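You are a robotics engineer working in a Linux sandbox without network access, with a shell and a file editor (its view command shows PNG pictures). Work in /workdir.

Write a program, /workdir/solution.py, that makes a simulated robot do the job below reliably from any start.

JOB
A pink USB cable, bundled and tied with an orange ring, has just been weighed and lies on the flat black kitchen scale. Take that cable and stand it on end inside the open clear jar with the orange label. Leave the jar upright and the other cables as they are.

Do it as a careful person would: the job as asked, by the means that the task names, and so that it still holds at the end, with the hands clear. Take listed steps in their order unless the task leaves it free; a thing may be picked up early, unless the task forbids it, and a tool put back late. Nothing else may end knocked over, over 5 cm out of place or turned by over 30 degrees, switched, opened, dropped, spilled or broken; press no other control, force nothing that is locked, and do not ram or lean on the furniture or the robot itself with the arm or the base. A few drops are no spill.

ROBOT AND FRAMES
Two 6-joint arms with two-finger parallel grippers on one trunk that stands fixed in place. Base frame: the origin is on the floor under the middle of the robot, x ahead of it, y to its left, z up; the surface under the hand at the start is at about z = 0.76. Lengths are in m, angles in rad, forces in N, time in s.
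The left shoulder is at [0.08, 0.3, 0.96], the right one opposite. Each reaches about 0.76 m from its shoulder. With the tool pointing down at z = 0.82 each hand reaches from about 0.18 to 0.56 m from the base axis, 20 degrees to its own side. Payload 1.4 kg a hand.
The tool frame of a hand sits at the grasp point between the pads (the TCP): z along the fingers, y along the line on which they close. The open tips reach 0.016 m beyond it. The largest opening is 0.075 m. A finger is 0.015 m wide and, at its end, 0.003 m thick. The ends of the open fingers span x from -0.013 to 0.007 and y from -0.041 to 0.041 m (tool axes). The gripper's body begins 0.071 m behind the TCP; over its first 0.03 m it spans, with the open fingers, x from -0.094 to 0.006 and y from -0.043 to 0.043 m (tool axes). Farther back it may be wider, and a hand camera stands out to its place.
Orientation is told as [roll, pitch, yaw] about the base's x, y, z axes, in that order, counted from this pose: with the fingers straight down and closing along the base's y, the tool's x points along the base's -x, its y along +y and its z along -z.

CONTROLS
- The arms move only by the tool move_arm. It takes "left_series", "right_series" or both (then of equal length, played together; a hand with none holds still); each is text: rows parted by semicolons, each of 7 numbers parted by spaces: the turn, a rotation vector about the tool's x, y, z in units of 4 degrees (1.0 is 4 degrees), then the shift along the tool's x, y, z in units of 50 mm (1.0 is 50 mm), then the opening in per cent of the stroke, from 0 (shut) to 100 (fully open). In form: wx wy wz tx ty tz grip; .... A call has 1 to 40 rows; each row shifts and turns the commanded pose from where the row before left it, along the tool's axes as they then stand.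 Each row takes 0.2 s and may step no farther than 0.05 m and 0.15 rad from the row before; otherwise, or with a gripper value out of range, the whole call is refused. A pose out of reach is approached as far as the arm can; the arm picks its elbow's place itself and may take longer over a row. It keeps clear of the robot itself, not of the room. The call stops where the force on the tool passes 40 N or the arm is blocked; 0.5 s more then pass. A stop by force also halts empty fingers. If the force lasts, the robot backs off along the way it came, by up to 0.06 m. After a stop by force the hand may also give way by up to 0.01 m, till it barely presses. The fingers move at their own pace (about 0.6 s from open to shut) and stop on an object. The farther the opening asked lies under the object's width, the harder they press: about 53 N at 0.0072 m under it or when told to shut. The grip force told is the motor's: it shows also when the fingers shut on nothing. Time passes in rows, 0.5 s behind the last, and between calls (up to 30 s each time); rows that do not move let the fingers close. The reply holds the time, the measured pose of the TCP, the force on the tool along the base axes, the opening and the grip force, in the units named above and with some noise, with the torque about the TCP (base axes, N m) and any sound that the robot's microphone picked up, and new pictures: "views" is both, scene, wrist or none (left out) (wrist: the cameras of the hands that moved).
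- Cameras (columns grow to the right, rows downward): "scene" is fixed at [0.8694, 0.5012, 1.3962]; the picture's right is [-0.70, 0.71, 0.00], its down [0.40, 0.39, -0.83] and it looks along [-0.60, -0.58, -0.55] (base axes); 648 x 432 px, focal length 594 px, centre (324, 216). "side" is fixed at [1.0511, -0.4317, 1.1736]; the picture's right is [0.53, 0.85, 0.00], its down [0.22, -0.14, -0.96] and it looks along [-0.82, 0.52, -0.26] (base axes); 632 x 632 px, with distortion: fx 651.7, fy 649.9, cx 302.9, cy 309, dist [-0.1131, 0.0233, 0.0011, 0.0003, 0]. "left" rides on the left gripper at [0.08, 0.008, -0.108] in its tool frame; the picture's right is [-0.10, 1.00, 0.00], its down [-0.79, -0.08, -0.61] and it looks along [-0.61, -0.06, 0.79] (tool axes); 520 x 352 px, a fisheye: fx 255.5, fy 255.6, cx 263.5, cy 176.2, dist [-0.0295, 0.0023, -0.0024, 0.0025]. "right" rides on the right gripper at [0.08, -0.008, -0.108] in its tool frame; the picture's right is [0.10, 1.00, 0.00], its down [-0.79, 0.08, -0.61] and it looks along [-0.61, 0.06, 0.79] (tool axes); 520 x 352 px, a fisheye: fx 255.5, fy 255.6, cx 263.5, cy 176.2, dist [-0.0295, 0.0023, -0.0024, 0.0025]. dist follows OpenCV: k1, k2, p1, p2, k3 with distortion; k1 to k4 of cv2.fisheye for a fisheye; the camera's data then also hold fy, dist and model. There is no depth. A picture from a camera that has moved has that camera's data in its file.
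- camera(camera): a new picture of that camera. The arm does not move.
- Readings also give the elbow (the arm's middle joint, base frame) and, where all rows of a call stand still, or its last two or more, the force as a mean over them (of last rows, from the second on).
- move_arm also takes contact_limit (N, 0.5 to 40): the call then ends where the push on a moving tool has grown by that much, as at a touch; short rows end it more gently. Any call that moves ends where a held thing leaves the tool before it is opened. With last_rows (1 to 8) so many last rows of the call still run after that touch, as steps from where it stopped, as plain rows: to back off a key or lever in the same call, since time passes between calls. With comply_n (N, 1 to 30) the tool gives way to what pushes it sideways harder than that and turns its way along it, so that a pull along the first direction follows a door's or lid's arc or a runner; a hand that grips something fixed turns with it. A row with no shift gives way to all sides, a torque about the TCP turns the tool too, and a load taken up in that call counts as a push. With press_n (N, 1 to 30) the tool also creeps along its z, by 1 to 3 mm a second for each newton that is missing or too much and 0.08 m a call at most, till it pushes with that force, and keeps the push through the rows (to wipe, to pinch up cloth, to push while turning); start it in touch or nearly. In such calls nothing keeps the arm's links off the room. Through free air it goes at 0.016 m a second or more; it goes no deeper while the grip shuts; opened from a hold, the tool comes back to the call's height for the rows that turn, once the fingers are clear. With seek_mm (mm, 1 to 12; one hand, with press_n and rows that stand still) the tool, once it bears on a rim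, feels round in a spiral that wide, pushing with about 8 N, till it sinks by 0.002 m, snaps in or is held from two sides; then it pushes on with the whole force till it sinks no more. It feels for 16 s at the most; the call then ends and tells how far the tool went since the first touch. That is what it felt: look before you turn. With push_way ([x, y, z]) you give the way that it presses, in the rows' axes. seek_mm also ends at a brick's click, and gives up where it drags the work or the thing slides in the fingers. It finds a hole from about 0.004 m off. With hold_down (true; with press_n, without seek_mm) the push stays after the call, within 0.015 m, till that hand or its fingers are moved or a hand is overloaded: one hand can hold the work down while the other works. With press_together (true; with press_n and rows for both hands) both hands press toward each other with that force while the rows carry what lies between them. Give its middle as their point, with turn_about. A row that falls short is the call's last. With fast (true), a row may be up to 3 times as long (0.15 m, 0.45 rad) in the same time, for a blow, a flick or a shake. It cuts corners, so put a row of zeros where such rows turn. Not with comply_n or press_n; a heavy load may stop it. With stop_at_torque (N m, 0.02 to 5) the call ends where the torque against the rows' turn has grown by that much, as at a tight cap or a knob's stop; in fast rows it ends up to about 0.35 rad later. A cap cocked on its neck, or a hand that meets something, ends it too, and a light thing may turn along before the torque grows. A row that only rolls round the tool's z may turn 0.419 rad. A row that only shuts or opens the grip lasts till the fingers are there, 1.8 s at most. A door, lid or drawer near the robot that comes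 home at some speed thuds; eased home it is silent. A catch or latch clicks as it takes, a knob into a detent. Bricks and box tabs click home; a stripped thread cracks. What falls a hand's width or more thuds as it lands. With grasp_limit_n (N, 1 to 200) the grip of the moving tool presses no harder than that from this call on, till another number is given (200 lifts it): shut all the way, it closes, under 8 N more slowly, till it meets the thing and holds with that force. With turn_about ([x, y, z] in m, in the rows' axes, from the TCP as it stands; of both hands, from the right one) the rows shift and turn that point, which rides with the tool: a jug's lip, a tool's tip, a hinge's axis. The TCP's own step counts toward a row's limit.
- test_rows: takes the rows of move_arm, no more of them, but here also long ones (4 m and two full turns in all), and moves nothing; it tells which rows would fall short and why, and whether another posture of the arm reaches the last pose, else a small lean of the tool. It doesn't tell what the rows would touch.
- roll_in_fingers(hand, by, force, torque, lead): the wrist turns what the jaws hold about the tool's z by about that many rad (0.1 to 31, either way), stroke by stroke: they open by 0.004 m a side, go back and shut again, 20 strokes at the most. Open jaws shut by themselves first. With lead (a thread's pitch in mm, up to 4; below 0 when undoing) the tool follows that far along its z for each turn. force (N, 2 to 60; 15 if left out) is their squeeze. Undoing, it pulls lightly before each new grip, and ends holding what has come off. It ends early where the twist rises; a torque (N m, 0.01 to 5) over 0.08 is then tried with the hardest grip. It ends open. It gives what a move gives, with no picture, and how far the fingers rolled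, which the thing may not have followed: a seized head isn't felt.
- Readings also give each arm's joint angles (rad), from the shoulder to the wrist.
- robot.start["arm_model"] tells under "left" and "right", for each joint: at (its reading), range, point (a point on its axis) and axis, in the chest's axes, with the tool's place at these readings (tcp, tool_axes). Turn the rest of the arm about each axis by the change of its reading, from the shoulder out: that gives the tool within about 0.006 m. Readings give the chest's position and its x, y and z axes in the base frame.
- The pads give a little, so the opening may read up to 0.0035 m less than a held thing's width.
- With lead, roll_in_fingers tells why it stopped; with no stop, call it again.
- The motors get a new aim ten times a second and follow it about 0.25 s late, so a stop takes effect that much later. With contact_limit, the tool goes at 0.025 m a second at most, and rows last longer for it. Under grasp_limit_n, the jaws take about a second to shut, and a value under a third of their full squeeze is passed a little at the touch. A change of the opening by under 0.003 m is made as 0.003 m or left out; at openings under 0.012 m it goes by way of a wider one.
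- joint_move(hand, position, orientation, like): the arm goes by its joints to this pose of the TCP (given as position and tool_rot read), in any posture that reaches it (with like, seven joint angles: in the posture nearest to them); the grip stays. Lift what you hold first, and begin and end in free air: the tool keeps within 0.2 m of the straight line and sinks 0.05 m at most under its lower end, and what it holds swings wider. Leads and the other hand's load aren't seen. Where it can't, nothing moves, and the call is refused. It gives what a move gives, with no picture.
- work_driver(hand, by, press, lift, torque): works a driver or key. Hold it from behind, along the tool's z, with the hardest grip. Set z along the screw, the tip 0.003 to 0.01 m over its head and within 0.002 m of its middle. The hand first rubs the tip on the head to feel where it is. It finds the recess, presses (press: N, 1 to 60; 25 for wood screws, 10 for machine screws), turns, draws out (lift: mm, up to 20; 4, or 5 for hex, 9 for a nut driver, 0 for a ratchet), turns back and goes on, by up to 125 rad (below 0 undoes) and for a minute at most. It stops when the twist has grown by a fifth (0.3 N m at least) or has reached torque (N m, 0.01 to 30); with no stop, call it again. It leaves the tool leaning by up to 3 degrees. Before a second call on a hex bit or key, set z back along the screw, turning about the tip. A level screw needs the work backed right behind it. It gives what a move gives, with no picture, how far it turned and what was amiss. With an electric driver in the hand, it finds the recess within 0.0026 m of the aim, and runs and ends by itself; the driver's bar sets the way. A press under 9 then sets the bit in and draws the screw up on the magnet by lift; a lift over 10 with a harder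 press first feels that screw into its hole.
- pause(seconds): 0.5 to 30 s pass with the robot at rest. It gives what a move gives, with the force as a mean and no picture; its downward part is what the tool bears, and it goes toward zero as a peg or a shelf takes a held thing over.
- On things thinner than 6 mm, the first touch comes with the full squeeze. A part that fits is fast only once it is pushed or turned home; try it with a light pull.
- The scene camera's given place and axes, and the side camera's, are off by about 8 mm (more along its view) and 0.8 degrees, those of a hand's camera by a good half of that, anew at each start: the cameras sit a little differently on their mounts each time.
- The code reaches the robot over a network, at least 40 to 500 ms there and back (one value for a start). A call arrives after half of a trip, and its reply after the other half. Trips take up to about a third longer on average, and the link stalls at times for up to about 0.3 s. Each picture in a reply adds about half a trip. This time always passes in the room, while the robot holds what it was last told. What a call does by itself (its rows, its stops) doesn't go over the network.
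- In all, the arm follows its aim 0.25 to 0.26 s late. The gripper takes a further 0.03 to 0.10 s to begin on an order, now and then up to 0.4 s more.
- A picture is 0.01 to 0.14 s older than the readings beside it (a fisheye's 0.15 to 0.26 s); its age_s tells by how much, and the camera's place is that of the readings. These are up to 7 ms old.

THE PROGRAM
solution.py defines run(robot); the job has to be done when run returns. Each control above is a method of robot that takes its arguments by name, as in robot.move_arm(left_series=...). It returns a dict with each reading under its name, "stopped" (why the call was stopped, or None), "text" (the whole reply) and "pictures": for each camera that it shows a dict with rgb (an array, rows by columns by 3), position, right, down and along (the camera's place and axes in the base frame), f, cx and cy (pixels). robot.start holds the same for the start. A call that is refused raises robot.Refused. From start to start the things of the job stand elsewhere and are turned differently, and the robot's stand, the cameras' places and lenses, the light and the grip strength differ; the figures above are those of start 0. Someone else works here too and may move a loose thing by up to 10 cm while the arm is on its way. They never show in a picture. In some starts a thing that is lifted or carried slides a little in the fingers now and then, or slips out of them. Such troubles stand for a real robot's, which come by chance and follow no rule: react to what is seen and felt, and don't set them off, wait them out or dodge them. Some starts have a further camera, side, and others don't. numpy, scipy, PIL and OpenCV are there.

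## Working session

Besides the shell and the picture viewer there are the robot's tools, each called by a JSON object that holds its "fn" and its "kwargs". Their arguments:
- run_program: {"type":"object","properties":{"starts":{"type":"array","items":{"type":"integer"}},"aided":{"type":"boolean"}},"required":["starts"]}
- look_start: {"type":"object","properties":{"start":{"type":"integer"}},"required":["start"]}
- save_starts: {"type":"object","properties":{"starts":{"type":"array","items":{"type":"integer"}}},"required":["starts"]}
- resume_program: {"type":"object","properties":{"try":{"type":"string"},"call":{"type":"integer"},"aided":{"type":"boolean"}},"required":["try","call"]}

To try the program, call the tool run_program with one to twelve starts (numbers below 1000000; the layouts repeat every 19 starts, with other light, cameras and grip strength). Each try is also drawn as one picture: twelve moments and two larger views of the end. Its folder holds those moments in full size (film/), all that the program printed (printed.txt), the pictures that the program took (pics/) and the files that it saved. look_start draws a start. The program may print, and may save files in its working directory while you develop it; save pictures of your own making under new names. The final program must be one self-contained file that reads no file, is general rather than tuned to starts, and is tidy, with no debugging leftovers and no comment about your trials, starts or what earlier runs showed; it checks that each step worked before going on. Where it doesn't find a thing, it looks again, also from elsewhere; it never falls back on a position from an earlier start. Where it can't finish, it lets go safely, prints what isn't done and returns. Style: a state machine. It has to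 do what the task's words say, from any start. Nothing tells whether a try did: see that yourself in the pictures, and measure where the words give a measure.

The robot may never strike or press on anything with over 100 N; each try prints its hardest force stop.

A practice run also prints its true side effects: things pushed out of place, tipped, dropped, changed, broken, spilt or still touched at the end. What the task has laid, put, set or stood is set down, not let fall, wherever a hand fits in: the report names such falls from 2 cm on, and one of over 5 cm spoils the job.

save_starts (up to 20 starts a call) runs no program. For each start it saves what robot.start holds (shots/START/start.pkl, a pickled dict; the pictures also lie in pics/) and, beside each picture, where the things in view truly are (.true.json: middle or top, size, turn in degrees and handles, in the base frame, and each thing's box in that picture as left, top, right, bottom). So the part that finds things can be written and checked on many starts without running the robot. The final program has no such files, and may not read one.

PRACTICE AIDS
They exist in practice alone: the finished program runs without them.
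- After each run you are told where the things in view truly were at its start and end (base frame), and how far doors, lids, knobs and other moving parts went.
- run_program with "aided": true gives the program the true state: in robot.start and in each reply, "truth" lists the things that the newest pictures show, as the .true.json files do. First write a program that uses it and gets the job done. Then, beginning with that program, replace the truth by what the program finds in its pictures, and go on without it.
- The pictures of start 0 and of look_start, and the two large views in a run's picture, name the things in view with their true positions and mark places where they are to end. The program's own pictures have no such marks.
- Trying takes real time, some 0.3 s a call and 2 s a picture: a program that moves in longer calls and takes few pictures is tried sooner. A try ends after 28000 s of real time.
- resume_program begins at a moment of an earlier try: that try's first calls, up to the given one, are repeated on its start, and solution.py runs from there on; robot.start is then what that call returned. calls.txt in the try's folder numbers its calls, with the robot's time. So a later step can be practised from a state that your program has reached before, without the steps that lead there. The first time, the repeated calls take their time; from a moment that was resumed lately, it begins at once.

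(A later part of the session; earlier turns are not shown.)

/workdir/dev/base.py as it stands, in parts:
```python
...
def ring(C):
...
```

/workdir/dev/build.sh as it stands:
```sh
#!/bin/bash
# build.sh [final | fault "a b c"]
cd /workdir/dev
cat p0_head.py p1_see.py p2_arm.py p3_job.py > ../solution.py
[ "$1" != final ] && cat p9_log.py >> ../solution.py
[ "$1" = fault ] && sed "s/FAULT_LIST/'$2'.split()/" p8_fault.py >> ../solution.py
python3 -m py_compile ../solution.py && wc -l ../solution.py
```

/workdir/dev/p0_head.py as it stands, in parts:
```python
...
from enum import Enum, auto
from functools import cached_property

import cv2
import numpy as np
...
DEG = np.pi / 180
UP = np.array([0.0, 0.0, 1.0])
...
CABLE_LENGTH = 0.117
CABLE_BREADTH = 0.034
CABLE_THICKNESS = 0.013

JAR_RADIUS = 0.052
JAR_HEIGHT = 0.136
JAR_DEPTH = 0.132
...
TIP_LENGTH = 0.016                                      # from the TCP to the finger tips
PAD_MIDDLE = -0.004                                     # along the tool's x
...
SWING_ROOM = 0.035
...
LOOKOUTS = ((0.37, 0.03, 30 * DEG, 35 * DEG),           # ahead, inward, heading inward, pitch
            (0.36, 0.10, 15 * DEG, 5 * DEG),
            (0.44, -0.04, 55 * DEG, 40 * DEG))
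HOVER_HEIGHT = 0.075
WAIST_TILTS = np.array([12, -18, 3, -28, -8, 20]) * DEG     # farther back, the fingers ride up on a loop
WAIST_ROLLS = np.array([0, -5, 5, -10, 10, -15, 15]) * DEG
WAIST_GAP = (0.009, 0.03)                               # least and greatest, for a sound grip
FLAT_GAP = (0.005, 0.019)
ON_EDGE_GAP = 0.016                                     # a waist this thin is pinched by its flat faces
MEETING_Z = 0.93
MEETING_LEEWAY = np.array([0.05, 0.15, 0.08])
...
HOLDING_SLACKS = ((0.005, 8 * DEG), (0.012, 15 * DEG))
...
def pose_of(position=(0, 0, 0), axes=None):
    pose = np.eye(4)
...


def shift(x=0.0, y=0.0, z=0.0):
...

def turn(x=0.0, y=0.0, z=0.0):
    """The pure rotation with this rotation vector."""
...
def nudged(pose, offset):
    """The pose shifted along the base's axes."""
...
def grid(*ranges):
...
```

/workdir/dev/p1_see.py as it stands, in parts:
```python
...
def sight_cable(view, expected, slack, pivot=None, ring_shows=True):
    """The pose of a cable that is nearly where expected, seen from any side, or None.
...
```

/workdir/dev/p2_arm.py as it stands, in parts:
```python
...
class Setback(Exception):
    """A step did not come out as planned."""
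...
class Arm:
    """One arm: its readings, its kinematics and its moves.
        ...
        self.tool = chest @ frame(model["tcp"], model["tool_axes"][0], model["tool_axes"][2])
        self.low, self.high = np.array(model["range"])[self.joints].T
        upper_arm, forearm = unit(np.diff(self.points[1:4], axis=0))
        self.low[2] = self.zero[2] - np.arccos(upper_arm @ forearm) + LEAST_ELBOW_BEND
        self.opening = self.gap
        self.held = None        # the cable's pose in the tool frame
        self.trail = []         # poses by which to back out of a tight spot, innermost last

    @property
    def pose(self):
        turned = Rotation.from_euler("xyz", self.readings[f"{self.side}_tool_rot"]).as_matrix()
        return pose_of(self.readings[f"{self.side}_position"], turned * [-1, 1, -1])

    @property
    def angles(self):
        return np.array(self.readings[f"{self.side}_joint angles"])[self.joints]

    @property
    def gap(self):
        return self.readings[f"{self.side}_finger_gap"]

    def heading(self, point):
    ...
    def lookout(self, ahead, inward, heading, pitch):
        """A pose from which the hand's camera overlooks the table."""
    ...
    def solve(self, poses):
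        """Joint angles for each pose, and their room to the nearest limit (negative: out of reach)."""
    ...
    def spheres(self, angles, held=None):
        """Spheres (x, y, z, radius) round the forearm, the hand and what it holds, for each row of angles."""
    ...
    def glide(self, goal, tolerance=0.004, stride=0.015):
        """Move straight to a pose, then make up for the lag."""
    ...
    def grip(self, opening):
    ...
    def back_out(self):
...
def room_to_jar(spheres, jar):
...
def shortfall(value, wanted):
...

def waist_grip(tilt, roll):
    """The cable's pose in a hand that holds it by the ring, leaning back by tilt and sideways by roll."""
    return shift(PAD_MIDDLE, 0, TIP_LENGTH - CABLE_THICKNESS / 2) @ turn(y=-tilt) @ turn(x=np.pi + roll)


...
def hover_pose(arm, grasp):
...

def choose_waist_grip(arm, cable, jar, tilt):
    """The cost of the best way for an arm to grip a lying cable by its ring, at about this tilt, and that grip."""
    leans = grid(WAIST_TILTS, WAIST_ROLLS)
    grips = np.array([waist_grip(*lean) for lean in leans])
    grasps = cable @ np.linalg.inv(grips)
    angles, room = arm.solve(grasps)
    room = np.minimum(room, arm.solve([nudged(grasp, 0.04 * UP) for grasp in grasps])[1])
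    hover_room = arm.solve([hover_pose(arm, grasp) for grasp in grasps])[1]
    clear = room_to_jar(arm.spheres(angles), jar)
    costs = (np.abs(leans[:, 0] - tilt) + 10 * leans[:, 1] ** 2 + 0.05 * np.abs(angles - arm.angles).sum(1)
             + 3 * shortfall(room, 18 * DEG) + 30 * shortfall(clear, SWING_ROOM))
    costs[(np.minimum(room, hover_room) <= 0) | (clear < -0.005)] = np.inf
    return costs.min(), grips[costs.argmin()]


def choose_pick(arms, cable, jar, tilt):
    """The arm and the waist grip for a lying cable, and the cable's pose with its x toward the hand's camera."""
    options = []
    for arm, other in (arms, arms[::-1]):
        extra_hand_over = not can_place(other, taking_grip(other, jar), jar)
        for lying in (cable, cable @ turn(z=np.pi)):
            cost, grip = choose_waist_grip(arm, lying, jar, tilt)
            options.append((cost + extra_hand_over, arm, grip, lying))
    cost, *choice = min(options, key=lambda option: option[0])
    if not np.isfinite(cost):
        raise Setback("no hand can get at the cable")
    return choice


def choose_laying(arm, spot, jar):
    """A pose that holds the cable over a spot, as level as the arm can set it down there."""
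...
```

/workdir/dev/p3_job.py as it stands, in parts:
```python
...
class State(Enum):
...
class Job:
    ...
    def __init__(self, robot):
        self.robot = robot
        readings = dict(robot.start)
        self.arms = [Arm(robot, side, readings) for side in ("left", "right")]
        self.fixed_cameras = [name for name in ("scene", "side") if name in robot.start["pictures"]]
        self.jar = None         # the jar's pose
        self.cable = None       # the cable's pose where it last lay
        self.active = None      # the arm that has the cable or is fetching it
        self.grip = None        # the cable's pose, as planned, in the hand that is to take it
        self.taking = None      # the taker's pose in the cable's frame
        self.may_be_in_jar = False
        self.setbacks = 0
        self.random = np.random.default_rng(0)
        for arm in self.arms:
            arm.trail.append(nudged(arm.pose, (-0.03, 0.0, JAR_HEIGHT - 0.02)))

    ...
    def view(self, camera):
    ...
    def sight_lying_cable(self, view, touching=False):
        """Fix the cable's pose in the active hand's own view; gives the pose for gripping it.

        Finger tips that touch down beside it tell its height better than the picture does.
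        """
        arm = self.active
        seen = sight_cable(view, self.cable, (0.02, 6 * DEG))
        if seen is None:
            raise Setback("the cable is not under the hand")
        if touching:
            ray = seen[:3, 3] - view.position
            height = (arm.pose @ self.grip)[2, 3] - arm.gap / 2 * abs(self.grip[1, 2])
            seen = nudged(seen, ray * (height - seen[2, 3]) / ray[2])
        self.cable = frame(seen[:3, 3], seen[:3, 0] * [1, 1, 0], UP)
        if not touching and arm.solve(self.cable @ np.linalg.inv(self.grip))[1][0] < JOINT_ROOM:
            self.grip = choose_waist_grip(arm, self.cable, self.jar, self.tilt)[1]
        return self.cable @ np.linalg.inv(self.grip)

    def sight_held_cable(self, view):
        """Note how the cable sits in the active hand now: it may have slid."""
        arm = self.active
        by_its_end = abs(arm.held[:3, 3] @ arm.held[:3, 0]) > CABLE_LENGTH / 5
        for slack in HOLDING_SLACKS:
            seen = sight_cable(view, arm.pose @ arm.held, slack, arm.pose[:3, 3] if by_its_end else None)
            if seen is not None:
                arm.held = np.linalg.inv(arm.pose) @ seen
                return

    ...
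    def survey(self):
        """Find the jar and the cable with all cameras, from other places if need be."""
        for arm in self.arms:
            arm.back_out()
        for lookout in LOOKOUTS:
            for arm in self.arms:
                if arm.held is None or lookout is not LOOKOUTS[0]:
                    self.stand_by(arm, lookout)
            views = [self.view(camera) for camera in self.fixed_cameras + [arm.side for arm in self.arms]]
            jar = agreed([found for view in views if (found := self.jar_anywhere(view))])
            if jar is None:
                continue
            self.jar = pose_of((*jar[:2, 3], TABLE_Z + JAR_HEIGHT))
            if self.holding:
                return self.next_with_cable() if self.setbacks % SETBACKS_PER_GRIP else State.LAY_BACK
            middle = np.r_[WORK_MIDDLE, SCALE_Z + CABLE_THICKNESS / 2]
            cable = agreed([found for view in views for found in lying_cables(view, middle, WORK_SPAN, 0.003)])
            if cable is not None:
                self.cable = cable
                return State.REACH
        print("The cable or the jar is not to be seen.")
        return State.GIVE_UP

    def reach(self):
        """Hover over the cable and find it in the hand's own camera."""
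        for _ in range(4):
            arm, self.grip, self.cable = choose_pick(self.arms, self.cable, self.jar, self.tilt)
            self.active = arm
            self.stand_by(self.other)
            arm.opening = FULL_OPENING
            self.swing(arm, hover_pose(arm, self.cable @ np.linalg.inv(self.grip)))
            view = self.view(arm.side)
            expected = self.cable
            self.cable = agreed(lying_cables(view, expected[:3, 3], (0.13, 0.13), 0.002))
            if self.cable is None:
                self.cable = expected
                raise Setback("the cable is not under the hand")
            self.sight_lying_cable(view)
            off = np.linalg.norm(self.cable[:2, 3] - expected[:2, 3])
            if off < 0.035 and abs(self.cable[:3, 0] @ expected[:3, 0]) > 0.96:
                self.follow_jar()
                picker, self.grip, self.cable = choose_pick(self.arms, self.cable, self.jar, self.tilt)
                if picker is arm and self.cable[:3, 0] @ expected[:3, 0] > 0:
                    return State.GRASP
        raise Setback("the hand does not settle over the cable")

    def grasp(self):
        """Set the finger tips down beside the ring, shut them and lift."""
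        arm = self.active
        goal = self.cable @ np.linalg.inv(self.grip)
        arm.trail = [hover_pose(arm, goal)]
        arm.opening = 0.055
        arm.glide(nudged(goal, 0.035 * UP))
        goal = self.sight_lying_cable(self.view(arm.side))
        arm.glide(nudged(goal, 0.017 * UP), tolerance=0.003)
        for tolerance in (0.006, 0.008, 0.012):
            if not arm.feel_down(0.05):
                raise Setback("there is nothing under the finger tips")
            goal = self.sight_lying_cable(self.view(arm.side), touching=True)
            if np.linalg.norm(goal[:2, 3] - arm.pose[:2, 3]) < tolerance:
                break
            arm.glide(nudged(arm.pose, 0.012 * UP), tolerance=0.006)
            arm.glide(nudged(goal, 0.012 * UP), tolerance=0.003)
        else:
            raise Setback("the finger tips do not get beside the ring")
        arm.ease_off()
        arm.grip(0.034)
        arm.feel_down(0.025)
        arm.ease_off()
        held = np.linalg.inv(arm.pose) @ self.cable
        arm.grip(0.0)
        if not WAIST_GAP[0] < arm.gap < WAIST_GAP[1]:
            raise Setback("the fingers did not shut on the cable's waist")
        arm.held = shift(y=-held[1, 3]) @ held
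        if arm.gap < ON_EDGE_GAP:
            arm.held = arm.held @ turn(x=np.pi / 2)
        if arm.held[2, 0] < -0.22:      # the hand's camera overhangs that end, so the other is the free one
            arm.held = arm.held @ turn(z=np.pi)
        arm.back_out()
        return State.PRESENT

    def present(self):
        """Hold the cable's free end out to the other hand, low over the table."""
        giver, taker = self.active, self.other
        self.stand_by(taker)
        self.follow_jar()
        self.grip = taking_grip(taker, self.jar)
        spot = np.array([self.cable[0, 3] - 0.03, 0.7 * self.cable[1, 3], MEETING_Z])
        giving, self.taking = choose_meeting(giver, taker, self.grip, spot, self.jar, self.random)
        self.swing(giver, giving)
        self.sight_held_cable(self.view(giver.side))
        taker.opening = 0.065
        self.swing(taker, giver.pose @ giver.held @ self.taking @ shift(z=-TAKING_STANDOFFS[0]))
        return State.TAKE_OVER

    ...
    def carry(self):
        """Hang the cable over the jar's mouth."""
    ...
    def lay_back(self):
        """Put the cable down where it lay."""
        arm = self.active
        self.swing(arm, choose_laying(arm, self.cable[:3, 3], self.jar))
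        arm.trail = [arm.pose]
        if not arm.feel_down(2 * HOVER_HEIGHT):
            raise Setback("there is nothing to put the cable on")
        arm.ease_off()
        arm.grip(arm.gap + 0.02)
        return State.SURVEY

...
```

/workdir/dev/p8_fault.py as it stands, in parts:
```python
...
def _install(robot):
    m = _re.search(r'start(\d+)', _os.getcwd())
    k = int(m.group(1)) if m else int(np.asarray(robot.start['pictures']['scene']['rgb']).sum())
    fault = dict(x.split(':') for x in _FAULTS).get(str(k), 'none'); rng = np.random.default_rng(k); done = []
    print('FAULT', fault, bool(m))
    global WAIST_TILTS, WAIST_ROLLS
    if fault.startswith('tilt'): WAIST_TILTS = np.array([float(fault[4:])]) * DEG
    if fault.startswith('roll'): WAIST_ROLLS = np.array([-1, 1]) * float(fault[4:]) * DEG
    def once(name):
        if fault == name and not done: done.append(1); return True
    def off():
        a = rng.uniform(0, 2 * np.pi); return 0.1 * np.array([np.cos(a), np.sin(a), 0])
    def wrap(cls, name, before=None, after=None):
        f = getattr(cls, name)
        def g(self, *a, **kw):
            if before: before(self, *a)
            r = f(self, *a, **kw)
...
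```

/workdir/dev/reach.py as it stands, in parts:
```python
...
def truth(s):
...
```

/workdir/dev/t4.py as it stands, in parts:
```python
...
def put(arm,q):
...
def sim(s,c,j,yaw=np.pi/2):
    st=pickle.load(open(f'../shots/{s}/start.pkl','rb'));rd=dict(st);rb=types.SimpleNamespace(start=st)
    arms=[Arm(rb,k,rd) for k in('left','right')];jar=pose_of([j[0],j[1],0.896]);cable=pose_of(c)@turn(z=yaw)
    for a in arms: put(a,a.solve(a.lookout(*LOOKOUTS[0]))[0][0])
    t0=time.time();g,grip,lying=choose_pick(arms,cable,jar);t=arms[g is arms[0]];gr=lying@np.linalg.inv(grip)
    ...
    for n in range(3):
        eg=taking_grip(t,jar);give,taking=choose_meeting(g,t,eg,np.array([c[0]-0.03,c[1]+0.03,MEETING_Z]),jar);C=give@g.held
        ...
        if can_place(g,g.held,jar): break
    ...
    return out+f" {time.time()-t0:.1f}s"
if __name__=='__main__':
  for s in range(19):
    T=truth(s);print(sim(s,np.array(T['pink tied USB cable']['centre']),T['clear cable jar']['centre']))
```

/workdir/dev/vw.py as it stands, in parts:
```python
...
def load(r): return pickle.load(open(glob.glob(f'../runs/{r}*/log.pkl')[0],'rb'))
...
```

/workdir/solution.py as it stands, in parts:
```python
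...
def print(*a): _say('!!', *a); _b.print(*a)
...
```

```bash
cd /workdir/dev && mkdir -p bak && cp p0_head.py p1_see.py p2_arm.py p3_job.py bak/ && python3 - <<'EOF'
def sub(fn, a, b, n=1):
    s=open(fn).read()
    assert s.count(a)==n, (fn,a,s.count(a))
    open(fn,'w').write(s.replace(a,b))
sub('p0_head.py','from functools import cached_property\n','from functools import cached_property\nfrom itertools import cycle\n')
sub('p0_head.py','''CABLE_THICKNESS = 0.013
''','''CABLE_THICKNESS = 0.013
WAIST_BREADTH = 0.02
LOOP_OFFSET = 0.04                                      # from the ring to where a loop is broadest
''')
sub('p0_head.py','''WAIST_TILTS = np.array([12, -18, 3, -28, -8, 20]) * DEG     # farther back, the fingers ride up on a loop
WAIST_ROLLS = np.array([0, -5, 5, -10, 10, -15, 15]) * DEG
WAIST_GAP = (0.009, 0.03)                               # least and greatest, for a sound grip
FLAT_GAP = (0.005, 0.019)
ON_EDGE_GAP = 0.016                                     # a waist this thin is pinched by its flat faces
''','''PICK_TILTS = np.array([-28, -18, -8, 3, 12, 20]) * DEG
PICK_ROLLS = np.array([0, -5, 5, -10, 10, -15, 15]) * DEG
PICK_ORDER = np.array([[12, 0], [-18, 0], [12, 1], [-18, 1],        # tilt, and ring (0) or loop (1)
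                       [3, 0], [-28, 0], [3, 1], [-28, 1]]) * [DEG, LOOP_OFFSET]
OVERHANG_TILT = -13 * DEG                               # below it, the hand's camera overhangs one end
PICK_ROOM = 0.012                                       # least, between the arm and the jar
LEAST_PICK_GAP = 0.009
FLAT_GAP = (0.005, 0.019)                               # least and greatest, for a sound grip
ON_EDGE_GAP = 0.016                                     # a bundle this thin is pinched by its flat faces
''')
sub('p2_arm.py','''def waist_grip(tilt, roll):
    """The cable's pose in a hand that holds it by the ring, leaning back by tilt and sideways by roll."""
    return shift(PAD_MIDDLE, 0, TIP_LENGTH - CABLE_THICKNESS / 2) @ turn(y=-tilt) @ turn(x=np.pi + roll)
''','''def picking_grip(tilt, offset, roll):
    """The cable's pose in a hand that picks it up, leaning back by tilt and sideways by roll.

    The fingers sit by offset off the ring, toward the end that the hand leans over.
    """
    return (shift(PAD_MIDDLE, 0, TIP_LENGTH - CABLE_THICKNESS / 2) @ turn(y=-tilt) @ turn(x=np.pi + roll)
            @ shift(-offset if tilt < OVERHANG_TILT else offset))


def off_the_ring(held):
    """Whether the fingers sit on a loop rather than on the ring."""
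    return abs(held[:3, 3] @ held[:3, 0]) > CABLE_LENGTH / 5
''')
sub('p2_arm.py','''def choose_waist_grip(arm, cable, jar, tilt):
    """The cost of the best way for an arm to grip a lying cable by its ring, at about this tilt, and that grip."""
    leans = grid(WAIST_TILTS, WAIST_ROLLS)
    grips = np.array([waist_grip(*lean) for lean in leans])
    grasps = cable @ np.linalg.inv(grips)
    angles, room = arm.solve(grasps)
    room = np.minimum(room, arm.solve([nudged(grasp, 0.04 * UP) for grasp in grasps])[1])
    hover_room = arm.solve([hover_pose(arm, grasp) for grasp in grasps])[1]
    clear = room_to_jar(arm.spheres(angles), jar)
    costs = (np.abs(leans[:, 0] - tilt) + 10 * leans[:, 1] ** 2 + 0.05 * np.abs(angles - arm.angles).sum(1)
             + 3 * shortfall(room, 18 * DEG) + 30 * shortfall(clear, SWING_ROOM))
    costs[(np.minimum(room, hover_room) <= 0) | (clear < -0.005)] = np.inf
    return costs.min(), grips[costs.argmin()]


def choose_pick(arms, cable, jar, tilt):
    """The arm and the waist grip for a lying cable, and the cable's pose with its x toward the hand's camera."""
''','''def choose_grip(arm, cable, jar, wish):
    """The cost of an arm's best grip on a lying cable, near the tilt and offset wished for, and that grip."""
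    ways = grid(PICK_TILTS, [0.0, LOOP_OFFSET], PICK_ROLLS)
    grips = np.array([picking_grip(*way) for way in ways])
    descents = [(grasp, nudged(grasp, 0.04 * UP), hover_pose(arm, grasp)) for grasp in cable @ np.linalg.inv(grips)]
    angles, rooms = arm.solve(descents)
    rooms = rooms.reshape(len(ways), -1)
    clear = room_to_jar(arm.spheres(angles), jar).reshape(len(ways), -1).min(1)
    costs = (np.abs(ways[:, :2] - wish) @ [1, 20] + 10 * ways[:, 2] ** 2
             + 0.05 * np.abs(angles[::3] - arm.angles).sum(1)
             + 3 * shortfall(rooms[:, :2].min(1), 18 * DEG) + 40 * shortfall(clear, SWING_ROOM))
    costs[(rooms.min(1) <= 0) | (clear < PICK_ROOM)] = np.inf
    return costs.min(), grips[costs.argmin()]


def choose_pick(arms, cable, jar, wish):
    """The arm and the grip for a lying cable, and the cable's pose with its x toward the hand's camera."""
''')
sub('p2_arm.py','choose_waist_grip(arm, lying, jar, tilt)','choose_grip(arm, lying, jar, wish)')
sub('p3_job.py','''        self.active = None      #''','''        self.origin = None      # the place where it was first seen
        self.active = None      #''')
sub('p3_job.py','''        self.may_be_in_jar = False
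        self.setbacks = 0
''','''        self.wish = None        # the tilt and offset with which to pick the cable up
        self.wishes = cycle(PICK_ORDER)
        self.may_be_in_jar = False
        self.setbacks = 0
''')
sub('p3_job.py','''    @property
    def tilt(self):
        """The hand's tilt for picking the cable up: another one after each setback."""
        return WAIST_TILTS[self.setbacks % len(WAIST_TILTS)]

''','')
sub('p3_job.py','choose_waist_grip(arm, self.cable, self.jar, self.tilt)','choose_grip(arm, self.cable, self.jar, self.wish)')
sub('p3_job.py','self.jar, self.tilt)','self.jar, self.wish)',2)
sub('p3_job.py','''        by_its_end = abs(arm.held[:3, 3] @ arm.held[:3, 0]) > CABLE_LENGTH / 5
        for slack in HOLDING_SLACKS:
            seen = sight_cable(view, arm.pose @ arm.held, slack, arm.pose[:3, 3] if by_its_end else None)
''','''        for slack in HOLDING_SLACKS:
            seen = sight_cable(view, arm.pose @ arm.held, slack, arm.pose[:3, 3] if off_the_ring(arm.held) else None)
''')
sub('p3_job.py','''                self.cable = cable
                return State.REACH
''','''                self.cable = cable
                if self.origin is None:
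                    self.origin = cable[:3, 3]
                return State.REACH
''')
sub('p3_job.py','''        """Hover over the cable and find it in the hand's own camera."""
''','''        """Hover over the cable and find it in the hand's own camera; after a miss, for another grip."""
        self.wish = next(self.wishes)
''')
sub('p3_job.py','''        """Set the finger tips down beside the ring, shut them and lift."""''','''        """Set the finger tips down on both sides of the cable, shut them and lift."""''')
sub('p3_job.py','''        arm.opening = 0.055
        arm.glide(nudged(goal, 0.035 * UP))
        goal = self.sight_lying_cable(self.view(arm.side))
''','''        arm.opening = 0.055
        arm.glide(nudged(goal, 0.035 * UP))
        goal = self.sight_lying_cable(self.view(arm.side))
        breadth = CABLE_BREADTH if off_the_ring(self.grip) else WAIST_BREADTH
        arm.opening = 0.045 + breadth / 2
''')
sub('p3_job.py','"the finger tips do not get beside the ring"','"the finger tips do not get beside the cable"')
sub('p3_job.py','arm.grip(0.034)','arm.grip(breadth + 0.014)')
sub('p3_job.py','''        if not WAIST_GAP[0] < arm.gap < WAIST_GAP[1]:
            raise Setback("the fingers did not shut on the cable's waist")
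''','''        if not LEAST_PICK_GAP < arm.gap < breadth + 0.01:
            raise Setback("the fingers did not shut on the cable")
''')
sub('p3_job.py','''        if arm.held[2, 0] < -0.22:      # the hand's camera overhangs that end, so the other is the free one
            arm.held = arm.held @ turn(z=np.pi)
        arm.back_out()
''','''        if self.grip[2, 0] < np.sin(OVERHANG_TILT):     # its x is to point to the free end
            arm.held = arm.held @ turn(z=np.pi)
        arm.back_out()
        self.wishes = cycle(PICK_ORDER)
''')
sub('p3_job.py','spot = np.array([self.cable[0, 3] - 0.03, 0.7 * self.cable[1, 3], MEETING_Z])','spot = np.array([self.origin[0] - 0.03, 0.7 * self.origin[1], MEETING_Z])')
sub('p3_job.py','"""Put the cable down where it lay."""','"""Put the cable down where it first lay."""')
sub('p3_job.py','choose_laying(arm, self.cable[:3, 3], self.jar)','choose_laying(arm, self.origin, self.jar)')
sub('p8_fault.py','''    global WAIST_TILTS, WAIST_ROLLS
    if fault.startswith('tilt'): WAIST_TILTS = np.array([float(fault[4:])]) * DEG
    if fault.startswith('roll'): WAIST_ROLLS = np.array([-1, 1]) * float(fault[4:]) * DEG
''','''    global PICK_ORDER, PICK_ROLLS
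    if fault.startswith('tilt'): PICK_ORDER = np.array([[float(fault[4:]) * DEG, 0]])
    if fault.startswith('loop'): PICK_ORDER = np.array([[float(fault[4:]) * DEG, LOOP_OFFSET]])
    if fault.startswith('roll'): PICK_ROLLS = np.array([-1, 1]) * float(fault[4:]) * DEG
''')
EOF
./build.sh final; grep -n "WAIST_TILTS\|WAIST_ROLLS\|WAIST_GAP\|waist_grip\|self.tilt" ../solution.py; awk 'length>120{print FILENAME": "FNR": "length}' ../solution.py; head -20 t4.py
cat > t11.py <<'EOF'
from t4 import *
from multiprocessing import Pool
import time
def desc(g,grip): return f"{g.side[0]} tilt {np.degrees(np.arcsin(grip[2,0])):3.0f} roll {np.degrees(np.arcsin(grip[1,2])):3.0f} {'loop' if off_the_ring(grip) else 'ring'}"
def setup(s):
    T=truth(s);c,j=np.array(T['pink tied USB cable']['centre']),T['clear cable jar']['centre']
    st=pickle.load(open(f'../shots/{s}/start.pkl','rb'));rd=dict(st);rb=types.SimpleNamespace(start=st)
    arms=[Arm(rb,k,rd) for k in('left','right')]
    for a in arms: put(a,a.solve(a.lookout(*LOOKOUTS[0]))[0][0])
    return arms,c,pose_of([j[0],j[1],0.896])
def one(s):
    arms,c,jar=setup(s);t=time.time()
    out=f"{s:2d} "+' | '.join(desc(*choose_pick(arms,pose_of(c+d)@turn(z=np.pi/2),jar,PICK_ORDER[0])[:2]) for d in([0,0,0],[0.012,0,0.01]))+f" {(time.time()-t)/2:.1f}s  near jar: "
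    R=np.random.default_rng(s);res=[]
    for k in range(12):
        while True:
            a,d,y=R.uniform(0,2*np.pi),R.uniform(0.07,0.13),R.uniform(0,np.pi)
            C=pose_of([jar[0,3]+d*np.cos(a),jar[1,3]+d*np.sin(a),0.767])@turn(z=y)
            P=carry(C,np.outer(np.linspace(-.042,.042,9),[1,0,0]))
            if np.linalg.norm(P[:,:2]-jar[:2,3],axis=1).min()>0.069 and C[0,3]<0.6: break
        try: g,grip,_=choose_pick(arms,C,jar,PICK_ORDER[0]);res.append((d,'L' if off_the_ring(grip) else 'r'))
        except Setback: res.append((d,'X'))
    return out+' '.join(f"{d*1000:.0f}{r}" for d,r in sorted(res))
if __name__=='__main__':
    for o in Pool(2).map(one,range(19)): print(o)
EOF
timeout 550 python3 t11.py
```

```text
1157 ../solution.py
import pickle,time,sys,types
exec(open('p0_head.py').read()+open('p1_see.py').read()+open('p2_arm.py').read())
from reach import truth
np.set_printoptions(precision=3,suppress=True,linewidth=200)
def put(arm,q):
    P=arm.forward(q[None])[0][0];a=np.zeros(7);a[arm.joints]=q
    arm.readings.update({arm.side+'_position':P[:3,3],arm.side+'_tool_rot':Rotation.from_matrix(P[:3,:3]*[-1,1,-1]).as_euler('xyz'),arm.side+'_joint angles':a})
def sw(a,g,o,jar):
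    p=plan_swing(a,g,o,jar);S=a.spheres(p,a.held);put(a,p[-1])
    return f"[{a.side[0]} j{room_to_jar(S,jar).min():.3f} t{room_to_table(S).min():.3f} o{room_between(S,o.spheres(o.angles,o.held)).min():.3f} L{np.linalg.norm(np.diff(p,axis=0),axis=1).sum():.1f}]"
def sim(s,c,j,yaw=np.pi/2):
    st=pickle.load(open(f'../shots/{s}/start.pkl','rb'));rd=dict(st);rb=types.SimpleNamespace(start=st)
    arms=[Arm(rb,k,rd) for k in('left','right')];jar=pose_of([j[0],j[1],0.896]);cable=pose_of(c)@turn(z=yaw)
    for a in arms: put(a,a.solve(a.lookout(*LOOKOUTS[0]))[0][0])
    t0=time.time();g,grip,lying=choose_pick(arms,cable,jar);t=arms[g is arms[0]];gr=lying@np.linalg.inv(grip)
    out=f"{s} {g.side} tilt {np.degrees(np.arcsin(grip[2,0])):.0f} roll {np.degrees(np.arcsin(grip[1,2])):.0f} x{lying[:2,0].round()} room {np.degrees(g.solve(gr)[1][0]):.0f} "+sw(g,hover_pose(g,gr),t,jar);g.held=grip
    for n in range(3):
        eg=taking_grip(t,jar);give,taking=choose_meeting(g,t,eg,np.array([c[0]-0.03,c[1]+0.03,MEETING_Z]),jar);C=give@g.held
        out+=f"\n   beta {np.degrees(np.arcsin(eg[0,0])):.0f} at {C[:3,3]} ax {C[:3,0]} n {C[:3,2]} q {np.degrees(g.solve(give)[0][0]).round()} {np.degrees(t.solve(C@taking)[0][0]).round()} "+sw(g,give,t,jar)+sw(t,C@taking@shift(z=-TAKING_STANDOFFS[0]),g,jar)
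        put(t,t.solve(C@taking)[0][0]);t.held=eg;g.held=None;put(g,g.solve(give@shift(z=-0.06))[0][0]);out+=sw(g,g.lookout(*LOOKOUTS[0]),t,jar);g,t=t,g
 0 r tilt  12 roll  -0 ring | r tilt  12 roll  -0 ring 0.7s  near jar: 84X 88L 93L 95L 104r 107L 114r 122L 123r 123r 127L 127r
 1 r tilt  12 roll  -0 ring | r tilt  12 roll  -0 ring 0.2s  near jar: 77L 78X 80L 86L 89X 99r 102L 107r 113X 115L 117r 127r
 2 r tilt  12 roll   5 ring | r tilt  12 roll  10 ring 0.3s  near jar: 81L 88L 104L 106L 106L 109L 110r 123r 123r 124r 125r 128r
 3 r tilt   3 roll  -0 ring | r tilt   3 roll  -5 ring 0.5s  near jar: 84X 88L 88X 93L 105L 107r 112X 115L 115r 119r 120r 123r
 4 r tilt  12 roll  -0 ring | r tilt  12 roll  -0 ring 0.2s  near jar: 83L 91X 100L 106L 107r 108L 110X 111r 112r 117L 124r 128r
 5 r tilt  12 roll  -0 ring | r tilt  12 roll  -0 ring 0.3s  near jar: 82L 89L 89L 92X 97r 100r 109X 118L 122L 122r 123r 128r
 6 r tilt  12 roll  -0 ring | r tilt  12 roll  -0 ring 0.3s  near jar: 73X 74X 82L 85X 90L 91r 96L 97L 102L 109r 118r 129r
 7 r tilt  12 roll  -0 ring | r tilt  12 roll  -0 ring 0.3s  near jar: 86L 88L 88L 101L 107r 108L 112r 119r 121r 124r 129r 130r
 8 r tilt  12 roll  -0 ring | r tilt  12 roll  -0 ring 0.5s  near jar: 77X 81X 82L 87L 104L 107r 109r 113L 115r 122L 127r 129r
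 9 r tilt  12 roll   5 ring | r tilt  12 roll  10 ring 0.3s  near jar: 82X 89L 103r 106r 108r 110r 113r 114r 117r 118r 125r 129r
10 r tilt  12 roll   5 ring | r tilt  12 roll  10 ring 0.2s  near jar: 85X 90L 104r 109r 115r 117r 118X 120r 121r 122r 123L 129r
11 r tilt  12 roll   5 ring | r tilt  12 roll  10 ring 0.3s  near jar: 75X 82L 90L 92L 98L 100L 103X 105r 110r 110L 121r 122L
12 r tilt  12 roll  -0 ring | r tilt  12 roll  -0 ring 0.3s  near jar: 77L 78L 81L 83L 94X 103L 106r 110r 117r 125r 127r 127r
13 r tilt  12 roll  -0 ring | r tilt  12 roll  -0 ring 0.2s  near jar: 75X 89L 96X 99L 100L 101L 103L 110X 121X 128r 129r 130r
14 r tilt  12 roll   5 ring | r tilt  12 roll  10 ring 0.3s  near jar: 84L 88X 103X 108X 109L 113L 114L 115L 115X 119r 125r 130r
15 r tilt  12 roll  -0 ring | r tilt  12 roll  -0 ring 0.3s  near jar: 82L 85L 91r 93L 98r 110r 117X 117L 119L 126r 127r 129r
16 r tilt  12 roll  -0 ring | r tilt  12 roll  -0 ring 0.2s  near jar: 79X 93L 104r 107L 108r 110X 111L 111r 114L 121r 124r 127r
17 r tilt  12 roll  -0 ring | r tilt  12 roll  -0 ring 0.4s  near jar: 83L 85X 87L 91L 104r 104L 107L 109r 110L 119L 129r 130r
18 r tilt  12 roll  -5 ring | r tilt   3 roll  -5 ring 0.3s  near jar: 77X 78X 89L 105r 106r 108L 113r 114L 117r 123r 123X 128r
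```

```bash
cd /workdir/dev && ./build.sh fault "66:drop_meet 64:drop_taken 37:drop_way 20:loop12 21:loop12 22:loop-18 23:loop-18 24:loop3 25:loop-28 26:loop20"
```

```text
1276 ../solution.py
```

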